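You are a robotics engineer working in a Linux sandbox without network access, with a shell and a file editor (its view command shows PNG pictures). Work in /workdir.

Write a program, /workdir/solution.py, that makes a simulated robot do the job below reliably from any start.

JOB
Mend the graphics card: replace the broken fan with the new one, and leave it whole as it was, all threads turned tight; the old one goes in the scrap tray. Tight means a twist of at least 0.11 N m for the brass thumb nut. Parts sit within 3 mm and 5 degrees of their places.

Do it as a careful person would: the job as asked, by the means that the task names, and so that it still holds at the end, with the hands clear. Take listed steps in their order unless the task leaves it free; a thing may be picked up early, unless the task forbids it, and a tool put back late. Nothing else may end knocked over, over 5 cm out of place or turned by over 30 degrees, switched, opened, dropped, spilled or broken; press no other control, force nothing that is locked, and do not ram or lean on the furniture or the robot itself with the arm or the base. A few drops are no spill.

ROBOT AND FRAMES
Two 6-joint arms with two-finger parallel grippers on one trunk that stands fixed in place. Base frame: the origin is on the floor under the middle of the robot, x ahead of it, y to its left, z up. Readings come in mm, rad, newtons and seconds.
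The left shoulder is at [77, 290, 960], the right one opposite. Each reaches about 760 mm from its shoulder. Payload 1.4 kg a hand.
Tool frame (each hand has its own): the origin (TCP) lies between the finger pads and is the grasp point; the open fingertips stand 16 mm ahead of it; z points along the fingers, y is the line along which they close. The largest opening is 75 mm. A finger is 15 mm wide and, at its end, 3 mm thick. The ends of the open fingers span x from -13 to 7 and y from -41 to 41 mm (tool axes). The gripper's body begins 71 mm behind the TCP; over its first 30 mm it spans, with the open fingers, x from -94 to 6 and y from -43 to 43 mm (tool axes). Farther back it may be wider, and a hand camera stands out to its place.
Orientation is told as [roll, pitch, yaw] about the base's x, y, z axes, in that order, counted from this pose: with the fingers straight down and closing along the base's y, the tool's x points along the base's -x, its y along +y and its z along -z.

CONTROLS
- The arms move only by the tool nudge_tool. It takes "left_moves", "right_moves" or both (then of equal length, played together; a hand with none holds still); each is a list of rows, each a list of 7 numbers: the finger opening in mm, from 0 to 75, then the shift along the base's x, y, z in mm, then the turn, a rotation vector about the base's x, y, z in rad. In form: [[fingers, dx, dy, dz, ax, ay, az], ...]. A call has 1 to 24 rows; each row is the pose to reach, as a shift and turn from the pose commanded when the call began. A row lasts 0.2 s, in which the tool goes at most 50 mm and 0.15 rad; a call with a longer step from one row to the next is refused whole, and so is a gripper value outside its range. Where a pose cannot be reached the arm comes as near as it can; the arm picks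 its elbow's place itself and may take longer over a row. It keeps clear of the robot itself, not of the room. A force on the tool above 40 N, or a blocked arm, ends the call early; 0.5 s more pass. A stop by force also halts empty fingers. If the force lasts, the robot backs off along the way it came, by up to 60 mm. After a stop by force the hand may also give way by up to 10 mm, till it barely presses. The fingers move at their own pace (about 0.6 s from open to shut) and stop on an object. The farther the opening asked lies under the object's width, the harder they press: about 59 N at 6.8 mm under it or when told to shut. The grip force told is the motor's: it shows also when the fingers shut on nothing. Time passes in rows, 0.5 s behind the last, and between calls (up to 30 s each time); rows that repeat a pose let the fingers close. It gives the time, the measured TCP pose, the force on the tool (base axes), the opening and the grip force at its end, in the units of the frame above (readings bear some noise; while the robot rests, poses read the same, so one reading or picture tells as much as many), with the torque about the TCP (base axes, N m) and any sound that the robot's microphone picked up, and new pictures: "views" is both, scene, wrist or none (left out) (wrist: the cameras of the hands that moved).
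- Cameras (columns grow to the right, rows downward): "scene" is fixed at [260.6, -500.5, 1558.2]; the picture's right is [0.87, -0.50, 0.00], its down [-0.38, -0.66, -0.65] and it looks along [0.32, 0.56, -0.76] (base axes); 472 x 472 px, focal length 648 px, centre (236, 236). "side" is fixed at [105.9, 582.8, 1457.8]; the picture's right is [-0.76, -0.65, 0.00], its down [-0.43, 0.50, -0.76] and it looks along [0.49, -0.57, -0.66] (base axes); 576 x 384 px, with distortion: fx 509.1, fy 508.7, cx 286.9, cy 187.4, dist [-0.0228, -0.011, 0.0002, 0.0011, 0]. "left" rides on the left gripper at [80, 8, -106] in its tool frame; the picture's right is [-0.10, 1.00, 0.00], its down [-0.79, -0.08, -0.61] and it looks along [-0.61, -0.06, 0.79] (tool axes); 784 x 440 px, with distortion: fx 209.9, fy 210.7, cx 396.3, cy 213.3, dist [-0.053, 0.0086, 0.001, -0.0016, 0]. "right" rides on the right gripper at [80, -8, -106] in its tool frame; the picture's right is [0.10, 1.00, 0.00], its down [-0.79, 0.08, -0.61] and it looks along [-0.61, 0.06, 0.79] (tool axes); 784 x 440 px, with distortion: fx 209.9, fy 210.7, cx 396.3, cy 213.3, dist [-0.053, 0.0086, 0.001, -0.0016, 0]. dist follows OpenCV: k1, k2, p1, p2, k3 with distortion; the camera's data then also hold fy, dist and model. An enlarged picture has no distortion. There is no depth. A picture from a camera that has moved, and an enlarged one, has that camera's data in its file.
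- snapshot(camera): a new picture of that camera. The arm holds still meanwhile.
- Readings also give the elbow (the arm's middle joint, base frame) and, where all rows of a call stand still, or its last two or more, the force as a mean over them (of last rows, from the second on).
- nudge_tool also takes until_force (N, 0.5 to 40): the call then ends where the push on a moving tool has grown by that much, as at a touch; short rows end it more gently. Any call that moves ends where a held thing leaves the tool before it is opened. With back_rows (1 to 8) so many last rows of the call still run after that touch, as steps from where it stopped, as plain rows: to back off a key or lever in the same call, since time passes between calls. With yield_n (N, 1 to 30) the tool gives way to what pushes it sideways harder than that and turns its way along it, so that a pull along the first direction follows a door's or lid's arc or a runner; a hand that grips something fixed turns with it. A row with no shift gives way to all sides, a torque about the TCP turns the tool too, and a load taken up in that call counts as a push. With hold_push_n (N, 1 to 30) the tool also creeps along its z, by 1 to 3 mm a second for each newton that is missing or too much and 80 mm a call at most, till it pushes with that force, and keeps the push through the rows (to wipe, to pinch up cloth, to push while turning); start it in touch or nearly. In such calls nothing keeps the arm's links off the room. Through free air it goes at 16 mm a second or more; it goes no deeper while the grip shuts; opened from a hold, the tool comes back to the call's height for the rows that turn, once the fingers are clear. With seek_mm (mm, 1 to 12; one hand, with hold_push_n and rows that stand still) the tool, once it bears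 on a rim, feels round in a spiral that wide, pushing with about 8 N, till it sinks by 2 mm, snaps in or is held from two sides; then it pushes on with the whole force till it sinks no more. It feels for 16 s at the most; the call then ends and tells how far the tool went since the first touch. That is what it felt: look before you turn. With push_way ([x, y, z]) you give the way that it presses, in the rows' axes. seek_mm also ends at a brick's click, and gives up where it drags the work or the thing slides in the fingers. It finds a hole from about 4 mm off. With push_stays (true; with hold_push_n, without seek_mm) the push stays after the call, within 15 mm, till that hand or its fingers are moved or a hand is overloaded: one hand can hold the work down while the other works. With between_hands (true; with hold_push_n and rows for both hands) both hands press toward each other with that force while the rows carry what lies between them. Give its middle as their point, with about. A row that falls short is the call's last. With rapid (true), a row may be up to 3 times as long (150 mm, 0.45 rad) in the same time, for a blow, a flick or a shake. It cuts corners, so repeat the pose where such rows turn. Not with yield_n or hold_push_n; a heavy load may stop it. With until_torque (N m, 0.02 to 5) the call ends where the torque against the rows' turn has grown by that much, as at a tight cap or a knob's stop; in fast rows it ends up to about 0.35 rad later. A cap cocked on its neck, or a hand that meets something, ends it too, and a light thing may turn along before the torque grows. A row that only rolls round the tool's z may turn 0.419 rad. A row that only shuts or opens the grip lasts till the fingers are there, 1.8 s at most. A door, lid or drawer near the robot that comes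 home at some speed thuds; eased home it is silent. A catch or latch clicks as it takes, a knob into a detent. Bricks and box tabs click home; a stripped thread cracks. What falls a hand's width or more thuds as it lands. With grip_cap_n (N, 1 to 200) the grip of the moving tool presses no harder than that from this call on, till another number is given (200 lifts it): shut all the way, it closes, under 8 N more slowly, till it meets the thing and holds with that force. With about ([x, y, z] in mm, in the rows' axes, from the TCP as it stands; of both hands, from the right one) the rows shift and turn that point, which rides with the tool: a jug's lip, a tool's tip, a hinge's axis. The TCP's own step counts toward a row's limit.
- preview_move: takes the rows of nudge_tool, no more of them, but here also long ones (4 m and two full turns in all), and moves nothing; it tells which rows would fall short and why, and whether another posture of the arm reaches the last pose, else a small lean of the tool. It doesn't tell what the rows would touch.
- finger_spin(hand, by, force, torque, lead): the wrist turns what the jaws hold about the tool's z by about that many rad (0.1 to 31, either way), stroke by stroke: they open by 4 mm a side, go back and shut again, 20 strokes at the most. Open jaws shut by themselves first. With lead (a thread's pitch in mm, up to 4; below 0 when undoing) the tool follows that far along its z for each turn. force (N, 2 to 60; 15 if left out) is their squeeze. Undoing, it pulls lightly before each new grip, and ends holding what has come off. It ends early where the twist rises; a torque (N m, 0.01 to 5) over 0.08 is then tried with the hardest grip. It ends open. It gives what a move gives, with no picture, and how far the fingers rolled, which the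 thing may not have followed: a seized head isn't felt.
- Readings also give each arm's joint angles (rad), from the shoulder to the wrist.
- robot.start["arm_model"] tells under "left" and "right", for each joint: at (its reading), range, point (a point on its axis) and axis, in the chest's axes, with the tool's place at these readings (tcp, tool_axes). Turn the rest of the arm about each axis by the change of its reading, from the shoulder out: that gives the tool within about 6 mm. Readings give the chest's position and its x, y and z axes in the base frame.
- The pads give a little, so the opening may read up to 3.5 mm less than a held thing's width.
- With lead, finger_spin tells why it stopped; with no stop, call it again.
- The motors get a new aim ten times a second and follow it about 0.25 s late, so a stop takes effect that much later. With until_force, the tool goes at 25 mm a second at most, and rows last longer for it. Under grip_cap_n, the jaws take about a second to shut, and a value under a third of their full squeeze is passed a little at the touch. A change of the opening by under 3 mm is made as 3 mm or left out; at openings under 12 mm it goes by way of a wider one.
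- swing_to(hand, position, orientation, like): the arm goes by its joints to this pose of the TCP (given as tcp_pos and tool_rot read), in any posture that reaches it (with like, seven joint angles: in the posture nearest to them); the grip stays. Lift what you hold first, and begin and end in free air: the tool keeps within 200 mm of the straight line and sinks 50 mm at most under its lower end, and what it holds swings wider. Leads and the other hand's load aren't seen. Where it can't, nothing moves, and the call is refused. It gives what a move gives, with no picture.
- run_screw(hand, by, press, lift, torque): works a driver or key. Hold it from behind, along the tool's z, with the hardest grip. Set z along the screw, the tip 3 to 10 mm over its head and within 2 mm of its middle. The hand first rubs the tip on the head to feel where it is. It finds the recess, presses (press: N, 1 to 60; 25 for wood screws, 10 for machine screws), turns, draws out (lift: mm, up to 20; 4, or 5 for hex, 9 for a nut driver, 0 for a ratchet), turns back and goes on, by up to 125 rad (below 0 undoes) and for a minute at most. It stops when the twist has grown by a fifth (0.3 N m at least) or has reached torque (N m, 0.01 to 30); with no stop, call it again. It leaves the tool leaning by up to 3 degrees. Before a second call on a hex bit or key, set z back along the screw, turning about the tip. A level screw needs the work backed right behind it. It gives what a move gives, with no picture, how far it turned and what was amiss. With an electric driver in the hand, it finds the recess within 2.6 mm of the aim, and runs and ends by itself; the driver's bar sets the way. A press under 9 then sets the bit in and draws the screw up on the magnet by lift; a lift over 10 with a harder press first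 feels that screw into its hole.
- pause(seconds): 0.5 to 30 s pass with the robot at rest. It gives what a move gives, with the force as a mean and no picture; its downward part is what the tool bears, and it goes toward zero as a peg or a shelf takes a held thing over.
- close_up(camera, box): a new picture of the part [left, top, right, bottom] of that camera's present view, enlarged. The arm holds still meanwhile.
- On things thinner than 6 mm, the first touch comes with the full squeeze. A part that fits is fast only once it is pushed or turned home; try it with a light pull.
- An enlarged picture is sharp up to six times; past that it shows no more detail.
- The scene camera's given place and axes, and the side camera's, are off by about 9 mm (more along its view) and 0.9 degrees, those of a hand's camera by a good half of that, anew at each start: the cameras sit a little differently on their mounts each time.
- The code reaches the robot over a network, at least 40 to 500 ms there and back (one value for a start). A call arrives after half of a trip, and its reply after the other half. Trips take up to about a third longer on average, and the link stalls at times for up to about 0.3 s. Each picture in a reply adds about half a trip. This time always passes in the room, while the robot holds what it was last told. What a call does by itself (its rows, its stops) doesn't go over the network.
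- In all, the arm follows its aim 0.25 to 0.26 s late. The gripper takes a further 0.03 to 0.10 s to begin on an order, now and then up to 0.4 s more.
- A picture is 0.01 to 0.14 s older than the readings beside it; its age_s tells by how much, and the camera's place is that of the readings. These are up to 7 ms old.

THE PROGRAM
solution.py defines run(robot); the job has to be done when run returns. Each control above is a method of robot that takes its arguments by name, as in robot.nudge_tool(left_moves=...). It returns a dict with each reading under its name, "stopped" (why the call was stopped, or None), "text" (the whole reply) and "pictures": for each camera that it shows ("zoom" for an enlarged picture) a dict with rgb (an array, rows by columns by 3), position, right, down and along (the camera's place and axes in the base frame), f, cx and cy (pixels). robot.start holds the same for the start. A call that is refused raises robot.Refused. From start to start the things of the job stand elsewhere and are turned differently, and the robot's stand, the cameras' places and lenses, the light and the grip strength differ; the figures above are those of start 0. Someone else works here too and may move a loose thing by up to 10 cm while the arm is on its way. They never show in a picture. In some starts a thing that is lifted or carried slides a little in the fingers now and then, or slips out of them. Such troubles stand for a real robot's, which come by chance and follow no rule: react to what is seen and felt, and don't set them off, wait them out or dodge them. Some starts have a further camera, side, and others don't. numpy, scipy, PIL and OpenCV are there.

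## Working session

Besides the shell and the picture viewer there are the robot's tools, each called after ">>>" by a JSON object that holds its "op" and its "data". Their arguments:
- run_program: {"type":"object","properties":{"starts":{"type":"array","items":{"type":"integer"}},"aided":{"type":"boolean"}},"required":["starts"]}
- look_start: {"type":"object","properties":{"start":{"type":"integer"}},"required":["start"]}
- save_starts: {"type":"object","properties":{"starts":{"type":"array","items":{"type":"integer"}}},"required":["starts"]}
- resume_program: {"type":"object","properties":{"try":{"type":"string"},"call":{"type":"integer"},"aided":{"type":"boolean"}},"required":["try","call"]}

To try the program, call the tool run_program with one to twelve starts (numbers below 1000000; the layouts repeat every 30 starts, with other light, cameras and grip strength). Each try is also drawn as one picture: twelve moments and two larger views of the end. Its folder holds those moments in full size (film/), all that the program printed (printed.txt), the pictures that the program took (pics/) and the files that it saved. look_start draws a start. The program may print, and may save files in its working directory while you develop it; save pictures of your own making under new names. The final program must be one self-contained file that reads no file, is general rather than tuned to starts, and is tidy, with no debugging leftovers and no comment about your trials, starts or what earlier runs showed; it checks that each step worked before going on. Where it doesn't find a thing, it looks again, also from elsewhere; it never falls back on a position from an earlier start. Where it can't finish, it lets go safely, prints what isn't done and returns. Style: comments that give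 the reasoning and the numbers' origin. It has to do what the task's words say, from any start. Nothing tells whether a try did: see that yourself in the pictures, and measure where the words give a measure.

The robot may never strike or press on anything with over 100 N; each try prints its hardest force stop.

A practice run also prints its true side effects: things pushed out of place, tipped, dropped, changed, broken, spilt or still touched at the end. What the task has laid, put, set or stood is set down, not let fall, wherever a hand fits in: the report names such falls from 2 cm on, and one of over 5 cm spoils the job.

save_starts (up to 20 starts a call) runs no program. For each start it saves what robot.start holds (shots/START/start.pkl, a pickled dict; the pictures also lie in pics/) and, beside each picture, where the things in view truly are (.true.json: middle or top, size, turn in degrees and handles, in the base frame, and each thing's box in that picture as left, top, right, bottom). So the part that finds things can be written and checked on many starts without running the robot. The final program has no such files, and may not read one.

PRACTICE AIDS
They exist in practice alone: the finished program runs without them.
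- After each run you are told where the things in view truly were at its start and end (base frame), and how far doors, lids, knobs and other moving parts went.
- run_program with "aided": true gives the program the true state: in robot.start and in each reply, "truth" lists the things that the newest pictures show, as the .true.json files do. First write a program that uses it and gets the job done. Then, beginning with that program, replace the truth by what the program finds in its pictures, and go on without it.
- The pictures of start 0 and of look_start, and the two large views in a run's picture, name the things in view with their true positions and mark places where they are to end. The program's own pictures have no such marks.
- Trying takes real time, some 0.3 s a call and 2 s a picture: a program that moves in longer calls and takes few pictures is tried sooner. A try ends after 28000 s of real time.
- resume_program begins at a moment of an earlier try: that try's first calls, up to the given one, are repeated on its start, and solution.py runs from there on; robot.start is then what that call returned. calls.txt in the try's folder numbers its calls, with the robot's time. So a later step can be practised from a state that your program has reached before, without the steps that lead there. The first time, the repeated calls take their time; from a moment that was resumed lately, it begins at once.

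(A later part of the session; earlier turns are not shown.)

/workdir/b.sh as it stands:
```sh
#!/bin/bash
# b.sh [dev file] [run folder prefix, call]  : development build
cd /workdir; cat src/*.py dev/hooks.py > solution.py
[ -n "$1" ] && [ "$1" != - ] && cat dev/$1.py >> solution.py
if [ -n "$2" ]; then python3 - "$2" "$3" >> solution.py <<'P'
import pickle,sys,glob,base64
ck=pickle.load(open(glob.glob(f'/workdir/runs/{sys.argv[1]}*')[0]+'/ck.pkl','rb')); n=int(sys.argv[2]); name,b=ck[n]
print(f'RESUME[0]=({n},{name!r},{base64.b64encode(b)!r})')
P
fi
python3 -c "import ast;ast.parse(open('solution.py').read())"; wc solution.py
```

```bash
cd /workdir && cat src/50_job.py; cat dev/hooks.py; ./b.sh -
```

```text
# ---------------------------------------------------------------- the job

STROKE = 4.0           # the wrist's roll allows 4.2 rad about a vertical axis
ROLL_FRICTION = 0.075  # the twist that is read while the wrist turns freely
TIGHT = 0.175          # 0.11 N m are asked; the rest covers the readings' noise of 0.025 N m
STEP = 0.15            # once a nut is seated, a turn this long adds about 0.055 N m
PRESS = 10             # aiming so much too low presses with about 6 N, and the mat holds the card


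class Repair(Bench):
    """The steps of the repair. Each can be begun again after a trouble."""

    def __init__(self, robot):
        super().__init__(robot)
        self.home = None  # where the card lay, if it had to be moved
        self.counter_drag = np.zeros(2)

    def survey(self):
        wanted = [self.card, self.card.new_fan, self.tray]
        self.park_both()
        for arm in self.arms:
            if not arm.camera.calibrate():
                self.travel(arm, self.viewpoints(arm)[3])
                if not arm.camera.calibrate():
                    raise Trouble(f"the {arm.side} camera does not show the fingers")
        for thing in wanted:
            thing.missing = thing.pose is None
        for arm in self.arms[::-1]:
            for viewpoint in self.viewpoints(arm)[:2]:
                self.look_round(arm, viewpoint, wanted)
        self.find(wanted)

    # ---- the card's place

    def workable(self, pose, spare):
        """Whether the left hand can turn all round both studs of a card that lies here, with so
        many mm to spare. The nuts need the hand upright, and that reaches only about 480 mm from
        the arm's foot."""
        arm, others = self.left, self.lying(self.card)
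        hand = np.concatenate(hand_points(Nut.opening))
        for nut in self.card.nuts:
            poses = [self.over_nut(nut, roll, pose) for roll in np.linspace(-STROKE / 2, STROKE / 2, 7)]
            if not 0.5 < arm.chain.stretch(poses[3]) < 0.975 - spare / arm.chain.length:
                return False
            if self.ground.headroom(np.concatenate([apply(p, hand) for p in poses]), others, 4 + spare) < 5:
                return False
        return True

    def bring_card_near(self):
        card = self.card
        if not self.workable(card.pose, 8):  # turning the nuts drags it about so far
            for margin, turns in ((ELBOW_ROOM, (0, -20, 20, -45, 45)), (5, np.arange(-90, 91, 15))):
                spots = self.spots(card, card.pose[:3, 3], yaw_of(card.pose) + np.array(turns) * DEG, margin)
                # 12 mm more allow for where it comes to lie.
                goals = list(itertools.islice((spot for spot in spots if self.workable(spot, 20)), 6))
                if self.plan(card, goals, self.arms).strain < np.inf:
                    break
            if self.home is None:
                self.home = level(card.pose, TABLE + card.height)
            self.set_down(*self.fetch(card, goals, self.arms))
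        # Views of the card from widely different postures calibrate the arm for the fine work.
        for x, z, roll in ((0, 100, 0), (-50, 60, -1.5), (50, 60, 1.5)):
            place = card.pose @ at(x, 0, z)
            self.travel(self.left, at(*place[:3, 3], self.left.chain.bearing(place[:3, 3]) + roll) @ DOWN)
            self.locate(self.left, card)

    def work_on_card(self, step, part):
        """Do a step, but first fetch the card back if it has been moved out of reach."""
        card = self.card
        if not self.workable(card.pose, 0):
            if card.shroud.fitted and not any(nut.fitted for nut in card.nuts):
                self.take_off(card.shroud)  # the card cannot be lifted by a loose shroud
            self.bring_card_near()
        step(part)

    def put_card_back(self):
        if self.home is not None:
            self.set_down(*self.fetch(self.card, [self.home], self.arms))

    # ---- parts on the card

    def look_on_card(self, part):
        """See the card and a part over it in one picture, so that the arm's errors drop out.
        Gives the part's pose."""
        arm, card = self.left, self.card
        pose = arm.pose @ part.in_hand if arm.held else card.pose @ part.seat
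        view = arm.camera.close_up(np.r_[apply(card.pose, card.body(5)), apply(pose, part.body(5))])
        if arm.held:
            pose = arm.pose @ part.in_hand if self.look_in_hand(arm, view) else None
        elif not isinstance(part, Nut):  # a nut on its stud is kept track of by counting its turns
            fit = self.match(view, part, [pose], 7.5)
            pose = view.pose @ fit.pose if fit else None
        if pose is not None:
            view = view.without(part.covers(view, inv(view.pose) @ pose))
            fit = self.match(view, card, [level(card.pose) @ at(yaw=turn) for turn in (0, -0.05, 0.05)], 7.5)
            if fit:
                card.put(view.pose @ fit.pose)
                return pose
        self.locate(arm, card, stray=4)
        raise Trouble(f"the {part.name} is not seen clearly on the card")

    def seats(self, part):
        """The poses in which a part fits the card. The shroud goes on the way it came off."""
        ways = 1 if part is self.card.shroud else part.ways
        return [part.seat @ at(yaw=2 * np.pi * way / ways) for way in range(ways)]

    def outlook(self, nut, seat):
        """How well the hand's camera sees the card while it brings the nut to this seat. From
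        beyond the card's end, the fingers hide most of it."""
        tool = self.card.pose @ seat @ inv(nut.in_hand)
        inward, roll = tool[:3, 0] @ (self.card.pose - tool)[:3, 3] / STUD_X, abs(self.left.chain.roll(tool))
        return min(inward, 0.6) - 0.1 * roll if roll < STROKE / 2 - 0.1 else -np.inf

    def gauge(self, nut, seat):
        """Stand the held nut on the shroud, beside its stud. Its distance from the camera, which
        so small a thing shows poorly, is then that of the shroud."""
        arm, card = self.left, self.card

        def beside(z):
            return card.pose @ at(0, 19, z) @ seat @ inv(nut.in_hand)  # the fingers clear the stud by 4 mm

        self.travel(arm, beside(nut.clear + 14))
        self.look_on_card(nut)
        arm.move(beside(nut.clear + 4))
        arm.settle(beside(nut.clear + 4), ROUGH)
        arm.move(beside(-6), 2)
        self.look_on_card(nut)
        seen = inv(card.pose) @ arm.pose @ nut.in_hand
        eye = apply(inv(card.pose), arm.camera.pose[:3, 3])
        nut.in_hand = inv(arm.pose) @ card.pose @ along_ray(eye, seen, nut.middle, nut.height / 2)

    def lower_onto_pins(self, part, depth):
        """Fetch a part and lower it over its pins, till it stands depth above its seat."""
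        arm, card = self.left, self.card
        _, goal = self.fetch(part, [card.pose @ seat for seat in self.seats(part)], [arm], LEANS[:1])
        seat = inv(card.pose) @ goal
        # The pins' chamfers catch about 1.3 mm; the heading may use 0.5 mm of that at the ends.
        slack = np.array([0.6, 1.5, 1.5 * DEG, 0.5 / part.high[0] if part.period else 0.1])

        def above(z):
            return card.pose @ seat @ at(z=z) @ inv(part.in_hand)

        if isinstance(part, Nut):
            seat = max(self.seats(part), key=functools.partial(self.outlook, part))
            self.gauge(part, seat)
        self.travel(arm, above(part.clear + 16))
        self.look_on_card(part)
        taken = part.in_hand
        arm.move(above(part.clear + 6), 6)
        for shift in ((0, 0), (0, 0), (1, 0), (-1, 0), (0, 1), (0, -1)):
            for _ in range(8):
                self.look_on_card(part)
                slid = untwist(inv(taken) @ part.in_hand)
                if np.linalg.norm(slid[3:5]) > 6 * DEG or (not part.period and np.linalg.norm(slid[:3]) > 2):
                    raise Trouble(f"the {part.name} has slid in the fingers")
                # It starts 2.5 mm up the slanted way that passes through the pins' tips.
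                bottom = apply(part.in_hand, (0, 0, -part.height))
                slant = arm.slant(bottom)
                start = at(*(2.5 * slant + arm.pose[:2, :2] @ shift)) @ above(part.clear + 2.5)
                if not arm.settle(start, slack, bottom, 2, slant):
                    break
            arm.dip(6)
            arm.move(above(depth - 5), 1.5)
            self.look_on_card(part)
            if (inv(card.pose @ seat) @ arm.pose @ part.in_hand)[2, 3] < depth + 1.7:
                return
            arm.move(at(z=5) @ arm.pose, 2)
        raise Trouble(f"the {part.name} does not go onto its pins")

    def fit(self, part):
        arm, card = self.left, self.card
        self.lower_onto_pins(part, 0)
        self.let_go(arm)
        arm.move(at(z=28) @ arm.pose, 5)
        part.put(self.look_on_card(part))
        off = min((untwist(inv(card.pose @ seat) @ part.pose) for seat in self.seats(part)), key=lambda d: abs(d[5]))
        if np.linalg.norm(off[:3]) > 2 or np.linalg.norm(off[3:]) > 3 * DEG:
            raise Trouble(f"the {part.name} does not sit right")
        part.fitted = True
        if part is card.shroud:
            self.note_shroud_seat()

    def note_shroud_seat(self):
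        """The shroud has a millimetre of play on its studs, and from now on the studs are found
        mostly by its outline. So see where it has come to lie on the board."""
        card, shroud = self.card, self.card.shroud
        view = self.view_of(self.left.camera, card, apply(card.pose, card.body(5)))
        top = Fit(view, shroud.edges, inv(view.pose) @ shroud.pose, (3, 3, 3, 0.03, 0.03, 0.03), (3, 2, 2))
        board = Fit(view, card.round_shroud, top.pose, (0.6, 0.6, 0.01, 1e-4, 1e-4, 0.5 * DEG), (5, 4, 3, 2, 2))
        shroud.seat = inv(board.pose) @ top.pose

    def take_off(self, part):
        arm = self.left
        if part.fitted and isinstance(part, Nut):
            self.unscrew(part)
        elif part.fitted or self.card.distance(apply(part.pose, part.underside())).min() < 5:
            self.fetch(part, [part.pose], [arm])
        if arm.held:
            self.put_aside(arm)

    def scrap_old_fan(self):
        fan, tray = self.card.old_fan, self.tray

        def middle(yaw):
            return at(*apply(tray.pose, (0, 0, tray.floor + fan.height)), yaw)

        arm, goal = self.fetch(fan, [middle(yaw) for yaw in np.arange(12) * 30 * DEG], self.arms)
        self.travel(arm, at(z=40) @ goal @ inv(fan.in_hand))
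        self.locate(arm, tray)
        self.set_down(arm, middle(yaw_of(goal)))
        self.locate(arm, fan)
        if tray.distance(apply(fan.pose, fan.body(3))).max() > 0:
            raise Trouble("the broken fan is not inside the tray")

    # ---- the nuts

    def over_nut(self, nut, roll, card_pose=None):
        """The tool's pose on a nut on its stud, turned so far from the arm's bearing."""
        top = (self.card.pose if card_pose is None else card_pose) @ nut.seat @ at(z=nut.rise)
        return top @ nut.grip(self.left.chain.bearing(top[:3, 3]) + roll - yaw_of(top), 0)

    def take_hold(self, nut, roll):
        """Shut the fingers on a nut on its stud, at this roll."""
        arm, goal, up = self.left, self.over_nut(nut, roll), at(z=nut.depth + 7)
        if np.linalg.norm(gap_between(goal, arm.pose)[:3]) < 15:
            # The fingers stray by up to 8 mm in a quick swing, so they swing back above the nut.
            back = [up @ self.over_nut(nut, r) for r in np.linspace(arm.chain.roll(arm.pose), roll, 13)]
            arm.follow(arm.line(back[0], 6) + back, nut.opening, rapid=True)
            self.look_on_card(nut)
            # A stroke ends some mm off its start and drags the card; the next one aims against that.
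            dragged = (self.over_nut(nut, roll) - goal)[:2, 3]
            self.counter_drag = np.clip(self.counter_drag - 0.7 * dragged, -4, 4)
        else:
            self.travel(arm, at(z=10) @ up @ goal, nut.opening)
            self.locate(arm, self.card)
        arm.settle(up @ self.over_nut(nut, roll), (3.5, 12, 3 * DEG, 5 * DEG))
        arm.move(self.over_nut(nut, roll), 4)
        arm.settle(self.over_nut(nut, roll), (1.2, 1.5, 1.5 * DEG, 3 * DEG))
        arm.fingers(0)
        if arm.gap < nut.width / 2:
            nut.fitted, nut.missing = False, True
            raise Trouble(f"the {nut.name} is not on its stud")

    def turn_nut(self, nut, angle, press=0.0):
        """Turn about the stud with shut fingers, following the thread and aiming press mm lower."""
        arm, stud, start = self.left, self.card.pose @ nut.seat, self.left.pose
        climb = nut.pitch / (2 * np.pi)
        turns = np.linspace(0, angle, int(abs(angle) / 0.23) + 3)[1:]
        poses = [at(*(abs(turn) / STROKE * self.counter_drag)) @ stud @ at(z=turn * climb - press, yaw=turn)
                 @ inv(stud) @ start for turn in turns]
        arm.follow(poses, rapid=True)
        if not self.grips(arm, nut):
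            raise Trouble(f"the fingers are not on the {nut.name}")
        turned = arm.chain.roll(arm.pose) - arm.chain.roll(start)
        nut.rise = np.clip(nut.rise + climb * turned, 0, nut.thread + 0.4)

    def lifts_off(self, nut):
        """Try a light pull: either the nut leaves its stud, or the card's end comes along."""
        arm, card = self.left, self.card
        self.look_on_card(nut)
        held, stud, pull = arm.pose, card.pose @ nut.seat, 0
        for _ in range(3):  # the card's weight holds the soft arm back by up to 7 mm
            lift = arm.pose[2, 3] - held[2, 3]
            if lift < 9:
                pull += 12 - lift
                arm.move(at(z=pull) @ held, 1.5)
        view = self.view_of(arm.camera, card, apply(card.pose, card.body(12)))
        fit = self.match(view, card, [card.pose, at(z=5) @ card.pose], 7.5)
        if not fit or (view.pose @ fit.pose @ nut.seat)[2, 3] > stud[2, 3] + 4:
            arm.move(at(z=-3) @ held, 1.5)
            return False
        nut.put(arm.pose @ inv(held) @ stud @ at(z=nut.thread))
        self.hold(arm, nut)
        arm.move(at(z=10) @ arm.pose, 3)
        return True

    def unscrew(self, nut):
        self.counter_drag = np.zeros(2)
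        for _ in range(16):  # the thread takes ten strokes of 0.5 mm
            self.take_hold(nut, -STROKE / 2)
            if nut.rise < 0.2:
                self.turn_nut(nut, 6 * STEP, PRESS)
            # Left at the very end of its thread it may bind, and a long turn would take the card round.
            for _ in range(10 if nut.rise > nut.thread else 0):
                self.turn_nut(nut, STEP)
                if -self.left.reading("wrist_torque")[2] - ROLL_FRICTION > TIGHT:
                    raise Trouble(f"the {nut.name} binds")
            self.turn_nut(nut, STROKE / 2 - self.left.chain.roll(self.left.pose))
            if nut.rise > nut.thread + 0.2 and self.lifts_off(nut):
                return
        raise Trouble(f"the {nut.name} does not come off")

    def stroke_makes_tight(self, nut):
        """Screw the nut on as far as the wrist goes, unless it comes tight before that.

        A long turn would strip a tight nut or take the card round with it, so the last of the
        thread goes in short steps, and the twist is read after each."""
        arm, twists = self.left, []
        while (rest := arm.chain.roll(arm.pose) + STROKE / 2) > STEP:
            free = (nut.rise - 0.12) * 2 * np.pi / nut.pitch
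            if free > STEP:
                self.turn_nut(nut, -min(rest, free), press=1)
                continue
            self.turn_nut(nut, -STEP, PRESS)
            twists.append(arm.reading("wrist_torque")[2] - ROLL_FRICTION)
            # Where the card slips first, the mean of five readings is sure with less to spare.
            if sum(twists[-2:]) / 2 > TIGHT or sum(twists[-5:]) / 5 > TIGHT - 0.035:
                return True
            if sum(twist > 0.07 for twist in twists) > 10:
                raise Trouble(f"the {nut.name} bears only {np.mean(twists[-5:]):.2f} N m")
        return False

    def screw_on(self, nut):
        arm, self.counter_drag = self.left, np.zeros(2)
        if not self.card.shroud.fitted:
            self.fit(self.card.shroud)
        if nut.fitted:
            self.take_hold(nut, STROKE / 2)
        else:
            self.lower_onto_pins(nut, nut.thread)
            arm.held = nut.in_hand = None
            nut.fitted, nut.rise = True, nut.thread
        for _ in range(16):
            if self.stroke_makes_tight(nut):
                arm.move(at(z=30) @ arm.pose, 5, nut.opening)
                return
            self.take_hold(nut, STROKE / 2)
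        raise Trouble(f"the {nut.name} does not come tight")

    # ---- all of it

    def steps(self):
        card = self.card

        def each(words, step, parts):
            return [(f"{words} the {part.name}", functools.partial(self.work_on_card, step, part)) for part in parts]

        return [("find the card, the new fan and the tray", self.survey),
                ("bring the card within reach", self.bring_card_near),
                *each("take off", self.take_off, [*card.nuts, card.shroud]),
                ("put the broken fan in the scrap tray", self.scrap_old_fan),
                *each("fit", self.fit, [card.new_fan, card.shroud]),
                *each("screw on", self.screw_on, card.nuts),
                ("put the card back", self.put_card_back),
                ("take the hands clear", self.park_both)]

    def attempt(self, name, step):
        for tries in range(8):
            try:
                if tries:
                    self.recover()
                step()
                return True
            except Trouble as why:
                print(f"Trying to {name}: {why}.")
        return False

    def give_up(self):
        """Put down what is held and take the hands clear, as far as that can be done."""
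        for thing in self.things:
            thing.missing = False
        with contextlib.suppress(Trouble):
            self.recover()
        for arm in self.arms:
            with contextlib.suppress(Trouble):
                if arm.held:  # no free spot took it, so it stays on whatever lies below
                    arm.touch_down()
                    self.let_go(arm)
                    arm.move(at(z=HOVER) @ arm.pose)
                self.park(arm)


def run(robot):
    repair = Repair(robot)
    steps = repair.steps()
    for done, (name, step) in enumerate(steps):
        if not repair.attempt(name, step):
            repair.give_up()
            print("Not done:", "; ".join(name for name, _ in steps[done:]))
            return
    print("The fan is replaced, both nuts are tight, and the broken fan is in the scrap tray.")

# ---- development hooks
import pickle, time, zlib, base64, io, traceback
LOG=[]; TRUTH={}; CK={}; BASE=[0]; VERB=1
np.set_printoptions(suppress=True,linewidth=200,precision=2)
def show(six): return (np.array(six)*[1,1,1,57.3,57.3,57.3]).round(1)
def now(): return LOG and next((l[2]['time_s'] for l in LOG[::-1] if 'time_s' in l[2]),0)
def P(*a): print(f'[{BASE[0]+len(LOG)} {now()}]',*a,file=TRACE,flush=True)
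TRACE=open('trace.txt','w')
_call=Link.call
def _logged(self,name,**kw):
    t0=time.time(); o=_call(self,name,**kw); kw['real']=(t0,time.time())
    slim=dict(o); slim['pictures']={n:{k:v for k,v in p.items() if k!='rgb'} for n,p in (o.get('pictures') or {}).items()}
    LOG.append((name,kw,slim))
    for t in o.get('truth') or []:
        if 'centre' in t: TRUTH.setdefault(t['name'],{})[BASE[0]+len(LOG)]=TRUTH.get(t['name'],{}).get(BASE[0]+len(LOG),[])+[t]
    ex=[l for l in o['text'].split('\n') if name!='close_up' and name!='snapshot' and not l.startswith(('left_','right_','chest','time','left joints allow','right joints allow'))]
    if o.get('stopped') or ex: P('   reply',o.get('stopped'),ex)
    return o
Link.call=_logged
def truth(thing):
    n={'card':'fan shroud' if JOB[0].card.shroud.fitted else 'graphics card','shroud':'fan shroud'}.get(thing.name,'brass thumb nut' if isinstance(thing,Nut) else thing.name)
    d=TRUTH.get(n); 
    if not d: return ''
    k=max(d); return f'truth@{k} '+' '.join(str([*[int(x) for x in t['centre']],int(t['yaw']),t['tilt']]) for t in d[k])
def pshow(p): return np.r_[p[:3,3],yaw_of(p)/DEG,tilt_of(p)/DEG].round(1)
_view=HandCamera.view
def _view2(self,reply):
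    v=_view(self,reply); LOG[-1][1].update(pose=v.pose,X=self.seat,gap=self.arm.gap,tool=self.arm.pose,fits=[]); v.log=LOG[-1][1]; return v
HandCamera.view=_view2
_search=search
def search(view,model,guesses,spread,span,step,keep=3):
    t=time.time(); f=_search(view,model,guesses,spread,span,step,keep); th=model.__self__
    ok=th.recognised(f,.45 if span<10 else .55); mid=guesses[len(guesses)//2] if len(guesses)>5 else guesses[0]
    P(f'     fit {th.name[-12:]} span {span} n {f.count}/{f.shown.sum()} {f.share:.2f}','' if ok else 'FAIL',show(untwist(inv(mid)@f.pose)),f'{time.time()-t:.1f}s')
    if hasattr(view,'log'): view.log['fits'].append(dict(name=th.name,pose=f.pose,guess=mid,edges=f.edges.points,agreed=f.agreed,shown=f.shown,ok=ok,fitted=[p.fitted for p in JOB[0].card.parts]))
    return f
def wrap_(cls,name,before=None,after=None):
    f=getattr(cls,name)
    def g(self,*a,**k):
        if before: before(self,*a,**k)
        r=f(self,*a,**k)
        if after: after(self,r,*a,**k)
        return r
    setattr(cls,name,g)
def state(a): return f"F {a.reading('contact_force')} T {a.reading('wrist_torque')} gap {a.gap} lead {np.degrees(a.lead).round(1)}"
wrap_(HandCamera,'calibrate',after=lambda s,r:P('  hand-eye',s.name,r,show(untwist(inv(s.seat_as_told)@s.seat))))
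wrap_(Bench,'scan',after=lambda s,r,c,v,t:P('  scan',c.name,t.name,r,pshow(t.pose) if r else '',truth(t)))
wrap_(Bench,'note',after=lambda s,r,a,t,f:P('   saw',t.name,pshow(t.pose),'learnt' if a.landmark is t else '',truth(t)))
wrap_(Bench,'pick',before=lambda s,a,t,g:P('  pick',a.side,t.name,'lean',round(tilt_of(g@DOWN)/DEG),'roll',round(a.chain.roll(t.pose@g),2),'stretch',round(a.chain.stretch(t.pose@g),3),'strain',round(s.strain(a,t.pose@g,t))),after=lambda s,r,a,t,g:P('  picked',pshow(a.pose@t.in_hand),state(a)))
wrap_(Bench,'set_down',before=lambda s,a,g:P('  set_down',a.side,a.held.name,pshow(g)))
wrap_(Bench,'let_go',before=lambda s,a:P('  let_go',pshow(a.pose@a.held.in_hand),state(a)))
wrap_(Bench,'travel',after=lambda s,r,a,g,o=None:P('   travelled',a.side,g[:3,3].round(),'miss',show(gap_between(g,a.pose))))
wrap_(Arm,'settle',after=lambda s,r,g,sl,p=(0,0,0),*a,**k:P('   settle',r,show(gap_between(g@at(*p),s.pose@at(*p)))))
wrap_(Repair,'take_hold',after=lambda s,r,n,*a:P('   rise pred',round(n.rise,2),'stud',(s.card.pose@n.seat)[:2,3].round(1),'yaw',pshow(s.card.pose)[3:],'cd',s.counter_drag.round(1),truth(n)))
wrap_(Repair,'note_shroud_seat',after=lambda s,r:P('  shroud seat',show(untwist(s.card.shroud.seat))))
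wrap_(Repair,'lifts_off',after=lambda s,r,n:P('  lifts_off',r))
wrap_(Arm,'dip',before=lambda s,d:setattr(s,'p0',s.pose),after=lambda s,r,d:P('   dip',show(gap_between(s.pose,s.p0)),'slant',s.slant((0,0,20))))
wrap_(Repair,'turn_nut',after=lambda s,r,*a,**k:P('   turned',np.array([*a[1:],*k.values()]),'rise',round(a[0].rise,2),'roll',round(s.left.chain.roll(s.left.pose),2),state(s.left)))
wrap_(Repair,'look_on_card',after=lambda s,r,p:(s.left.held or not isinstance(p,Nut)) and P('   on card',p.name[-12:],show(untwist(inv(s.card.pose@p.seat)@r)),truth(p)))
JOB=[None]
class _P(pickle.Pickler):
    def persistent_id(self,o):
        if isinstance(o,type) and globals().get(o.__name__) is o: return ('class',o.__name__)
        if o is JOB[0].left.link.robot: return ('robot',0)
        if isinstance(o,np.ndarray) and o.shape[:2] in((440,784),(443,784),(472,472),(384,576)): return ('none',0)
def checkpoint(name):
    b=io.BytesIO(); _P(b).dump(JOB[0]); CK[BASE[0]+len(LOG)]=(name,zlib.compress(b.getvalue())); P('CHECKPOINT',name)
def restore(text,robot):
    class U(pickle.Unpickler):
        def persistent_load(self,p): return {'class':lambda:globals()[p[1]],'robot':lambda:robot,'none':lambda:None}[p[0]]()
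    return U(io.BytesIO(zlib.decompress(base64.b64decode(text)))).load()
def save(): pickle.dump(LOG,open('log.pkl','wb')); pickle.dump(CK,open('ck.pkl','wb'))
_attempt=Repair.attempt; SKIP=[None]; STOP=[None]; _print=print
class Enough(BaseException): pass
def _attempt2(self,name,step):
    if SKIP[0] and SKIP[0]!=name: return True
    SKIP[0]=None; checkpoint(name)
    if STOP[0] and STOP[0] in name: raise Enough()
    def traced():
        try: step()
        except Trouble as w: P('TROUBLE',w); raise
    return _attempt(self,name,traced)
Repair.attempt=_attempt2
_init=Repair.__init__; RESUME=[None]
def _init2(self,robot):
    if RESUME[0]:
        BASE[0],SKIP[0],text=RESUME[0]; self.__dict__.update(restore(text,robot).__dict__); self.left.link.readings=robot.start if 'left_tcp_pos' in robot.start else self.left.link.readings
    else: _init(self,robot)
    JOB[0]=self
Repair.__init__=_init2
_run=run
def run(robot):
    t=time.time()
    try: _run(robot)
    except Enough: pass
    except Exception: traceback.print_exc(file=TRACE); print(traceback.format_exc()[-900:])
    finally: save(); print('calls',len(LOG),'sim',now(),'real',round(time.time()-t))
 1869 11426 92887 solution.py
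```

>>> {"op": "run_program", "data": {"starts": [72,62], "aided": true}}

```text
start 72: the program ran to its end; ended at 1100 s after 498 calls; force stops 0; side effects: none; picture: runs/025_start72/film.png
truly, at the start (base frame, mm): graphics card middle [414.0, 196.0, 760.0], turned -134.0 degrees; blue fan middle [430.0, 208.0, 764.0], turned -134.0 degrees; new fan middle [492.0, 0.0, 745.0], turned -54.0 degrees; fan shroud middle [410.0, 188.0, 763.0], turned -134.0 degrees; brass thumb nut middle [457.0, 236.0, 780.0], turned -134.0 degrees; brass thumb nut middle [364.0, 139.0, 780.0], turned -134.0 degrees; broken fan middle [391.0, 168.0, 764.0], turned -134.0 degrees; scrap tray top [570.0, -150.0, 744.0], turned -90.0 degrees; scrap tray middle [570.0, -150.0, 753.0], turned -90.0 degrees; leaflet middle [725.0, 198.0, 873.0], turned -79.0 degrees
truly, at the end (base frame, mm): graphics card middle [420.0, 198.0, 760.0], turned -134.0 degrees; blue fan middle [435.0, 210.0, 764.0], turned -134.0 degrees; new fan middle [397.0, 169.0, 764.0], turned 47.0 degrees; fan shroud middle [417.0, 190.0, 763.0], turned -134.0 degrees; brass thumb nut middle [462.0, 239.0, 780.0], turned -127.0 degrees; brass thumb nut middle [370.0, 141.0, 780.0], turned -167.0 degrees; broken fan middle [576.0, -150.0, 749.0], turned -150.0 degrees; scrap tray top [570.0, -150.0, 744.0], turned -90.0 degrees; scrap tray middle [570.0, -150.0, 753.0], turned -90.0 degrees
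The fan is replaced, both nuts are tight, and the broken fan is in the scrap tray.
calls 498 sim 1099.4 real 1570

start 62: the program ran to its end; ended at 1128 s after 558 calls; force stops 0; side effects: none; picture: runs/025_start62/film.png
truly, at the start (base frame, mm): graphics card middle [467.0, 124.0, 760.0], turned -96.0 degrees; blue fan middle [472.0, 143.0, 764.0], turned -96.0 degrees; new fan middle [621.0, -97.0, 745.0], turned 156.0 degrees; fan shroud middle [469.0, 115.0, 763.0], turned -96.0 degrees; brass thumb nut middle [476.0, 182.0, 780.0], turned -96.0 degrees; brass thumb nut middle [462.0, 49.0, 780.0], turned -96.0 degrees; broken fan middle [467.0, 87.0, 764.0], turned -96.0 degrees; scrap tray top [440.0, -205.0, 744.0], turned -64.0 degrees; scrap tray middle [440.0, -205.0, 753.0], turned -64.0 degrees
truly, at the end (base frame, mm): graphics card middle [469.0, 122.0, 760.0], turned -95.0 degrees; blue fan middle [474.0, 140.0, 764.0], turned -95.0 degrees; new fan middle [469.0, 84.0, 764.0], turned -95.0 degrees; fan shroud middle [472.0, 112.0, 763.0], turned -95.0 degrees; brass thumb nut middle [477.0, 179.0, 780.0], turned -34.0 degrees; brass thumb nut middle [465.0, 46.0, 780.0], turned -164.0 degrees; broken fan middle [451.0, -202.0, 749.0], turned -151.0 degrees; scrap tray top [440.0, -205.0, 744.0], turned -64.0 degrees; scrap tray middle [440.0, -205.0, 753.0], turned -64.0 degrees
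Trying to screw on the thumb nut at the card's end: the thumb nut at the card's end is not where it was.
The fan is replaced, both nuts are tight, and the broken fan is in the scrap tray.
calls 558 sim 1127.8 real 1694
```

```bash
cd /workdir; python3 st.py 025; cat runs/025_start62/printed.txt; grep -n "TROUBLE\|CHECKPOINT" runs/025_start62/trace.txt; cat f.sh seg.sh st.py
```

```text
== 025_start62
   268 ew fan looks 6 pre [1.0, 1.4, 10.6] dip [-1.7, 1.1, -3.3] post [0.4, -0.7, 0.8] IN
   297 shroud looks 7 pre [0.5, 1.8, 14.3] dip [-1.3, 0.5, -3.6] post [0.9, 0.0, 0.2] IN
[301 630.7]   shroud seat [ 0.7  0.4  0.   0.   0.  -0. ]
[308 638.6] TROUBLE the thumb nut at the card's end is not where it was
   343 's end looks 9 pre [0.6, 1.2, 11.1] dip [-1.7, 1.1, -3.5] post [0.2, -0.4, 4.6] IN
     Tz .05 .09 .06 .12 .07 .11 .08 .09 .1 .1 .11 | Fz 2.2 roll -1.96
     Tz .16 .2 .28 .27 | Fz 4.8 roll 1.43
   467 racket looks 9 pre [0.0, 1.0, 10.3] dip [-1.2, 0.0, -4.4] post [0.0, -0.3, 4.3] IN
     Tz .12 .12 .08 .07 .09 .07 .08 .11 .06 .08 .11 .17 .18 .28 .35 | Fz 2.0 roll -1.29
== 025_start72
   252 ew fan looks 6 pre [0.3, 0.8, 9.4] dip [-1.8, 0.4, -3.7] post [0.5, -0.3, 0.5] IN
   281 shroud looks 7 pre [-0.9, 1.8, 13.2] dip [-3.2, 0.7, -6.4] post [-0.6, -0.5, 0.8] IN
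[285 636.2]   shroud seat [-0.3 -0.2  0.   0.  -0.  -0.5]
   311 's end looks 7 pre [0.0, 1.2, 9.9] dip [-1.9, 1.4, -4.2] post [0.1, -0.2, 5.1] IN
     Tz .02 .11 .06 .08 .05 .07 | Fz 6.9 roll -1.95
     Tz .1 .07 .08 .07 .1 .17 .25 .34 | Fz 6.0 roll 0.82
   429 racket looks 12 pre [-0.8, 1.6, 10.3] dip [-2.6, 0.5, -6.4] post [0.2, -0.3, 4.4] IN
     Tz .1 .02 .09 .08 .09 .11 .08 .09 .07 .09 .14 .15 .21 .25 .4 | Fz 4.8 roll -1.93
Trying to screw on the thumb nut at the card's end: the thumb nut at the card's end is not where it was.
The fan is replaced, both nuts are tight, and the broken fan is in the scrap tray.
calls 558 sim 1127.8 real 1694
1:[0 []] CHECKPOINT find the card, the new fan and the tray
22:[19 31.2] CHECKPOINT bring the card within reach
47:[40 75.5] CHECKPOINT take off the thumb nut at the card's end
108:[116 261.3] CHECKPOINT take off the thumb nut by the bracket
169:[182 427.0] CHECKPOINT take off the shroud
185:[196 457.6] CHECKPOINT put the broken fan in the scrap tray
207:[221 501.7] CHECKPOINT fit the new fan
264:[271 587.7] CHECKPOINT fit the shroud
305:[301 630.7] CHECKPOINT screw on the thumb nut at the card's end
314:[308 638.6] TROUBLE the thumb nut at the card's end is not where it was
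423:[434 884.2] CHECKPOINT screw on the thumb nut by the bracket
532:[540 1093.5] CHECKPOINT put the card back
548:[556 1121.1] CHECKPOINT take the hands clear
#!/bin/bash
grep -v "fit \|travelled\|settle" runs/$1/trace.txt | cut -c1-${2:-165}
#!/bin/bash
awk -F'[][ ]' -v a=$2 -v b=$3 '$2>=a && $2<=b' /workdir/runs/$1/trace.txt | grep -v "${4:-settle}" | sed 's/ lead .*//' | cut -c1-${5:-160}
import sys,re,glob
for r in sorted(glob.glob(f'/workdir/runs/{sys.argv[1]}*')):
    L=open(r+'/trace.txt').read().split('\n'); print('==',r.split('/')[-1]); tw=[]; last=None; dip=None; looks=0
    for l in L:
        if 'CHECKPOINT' in l or 'TROUBLE' in l or 'rise pred' in l:
            if tw: print('     Tz',' '.join(tw),'| Fz',fz); tw=[]
            if 'TROUBLE' in l: print(l[:130])
        if 'turned [-0.15' in l:
            m=re.search(r'roll (\S+) F \[.*, (\S+)\] T \[.*, (\S+)\]',l); tw.append(m[3][1:] if m[3][0]=='0' else m[3]); fz=m[2]+' roll '+m[1]
        m=re.search(r'\[(\d+) .*on card (.*?) \[(.*?)\]',l)
        if m:
            v=[float(x) for x in m[3].split()]; looks+=1
            if dip: print(f'   {m[1]} {m[2][-6:]} looks {looks} pre',last[:3],'dip',dip,'post',v[:3],'IN' if v[2]<(6.4 if m[2][-3:] in('end','ket') else 1.7) else 'miss'); dip=None; looks=0
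            last=v
        m=re.search(r'dip \[(.*?)\]',l)
        if m: dip=[float(x) for x in m[1].split()][:3]
        if 'shroud seat' in l or 'lifts_off False' in l: print(l[:80])
```

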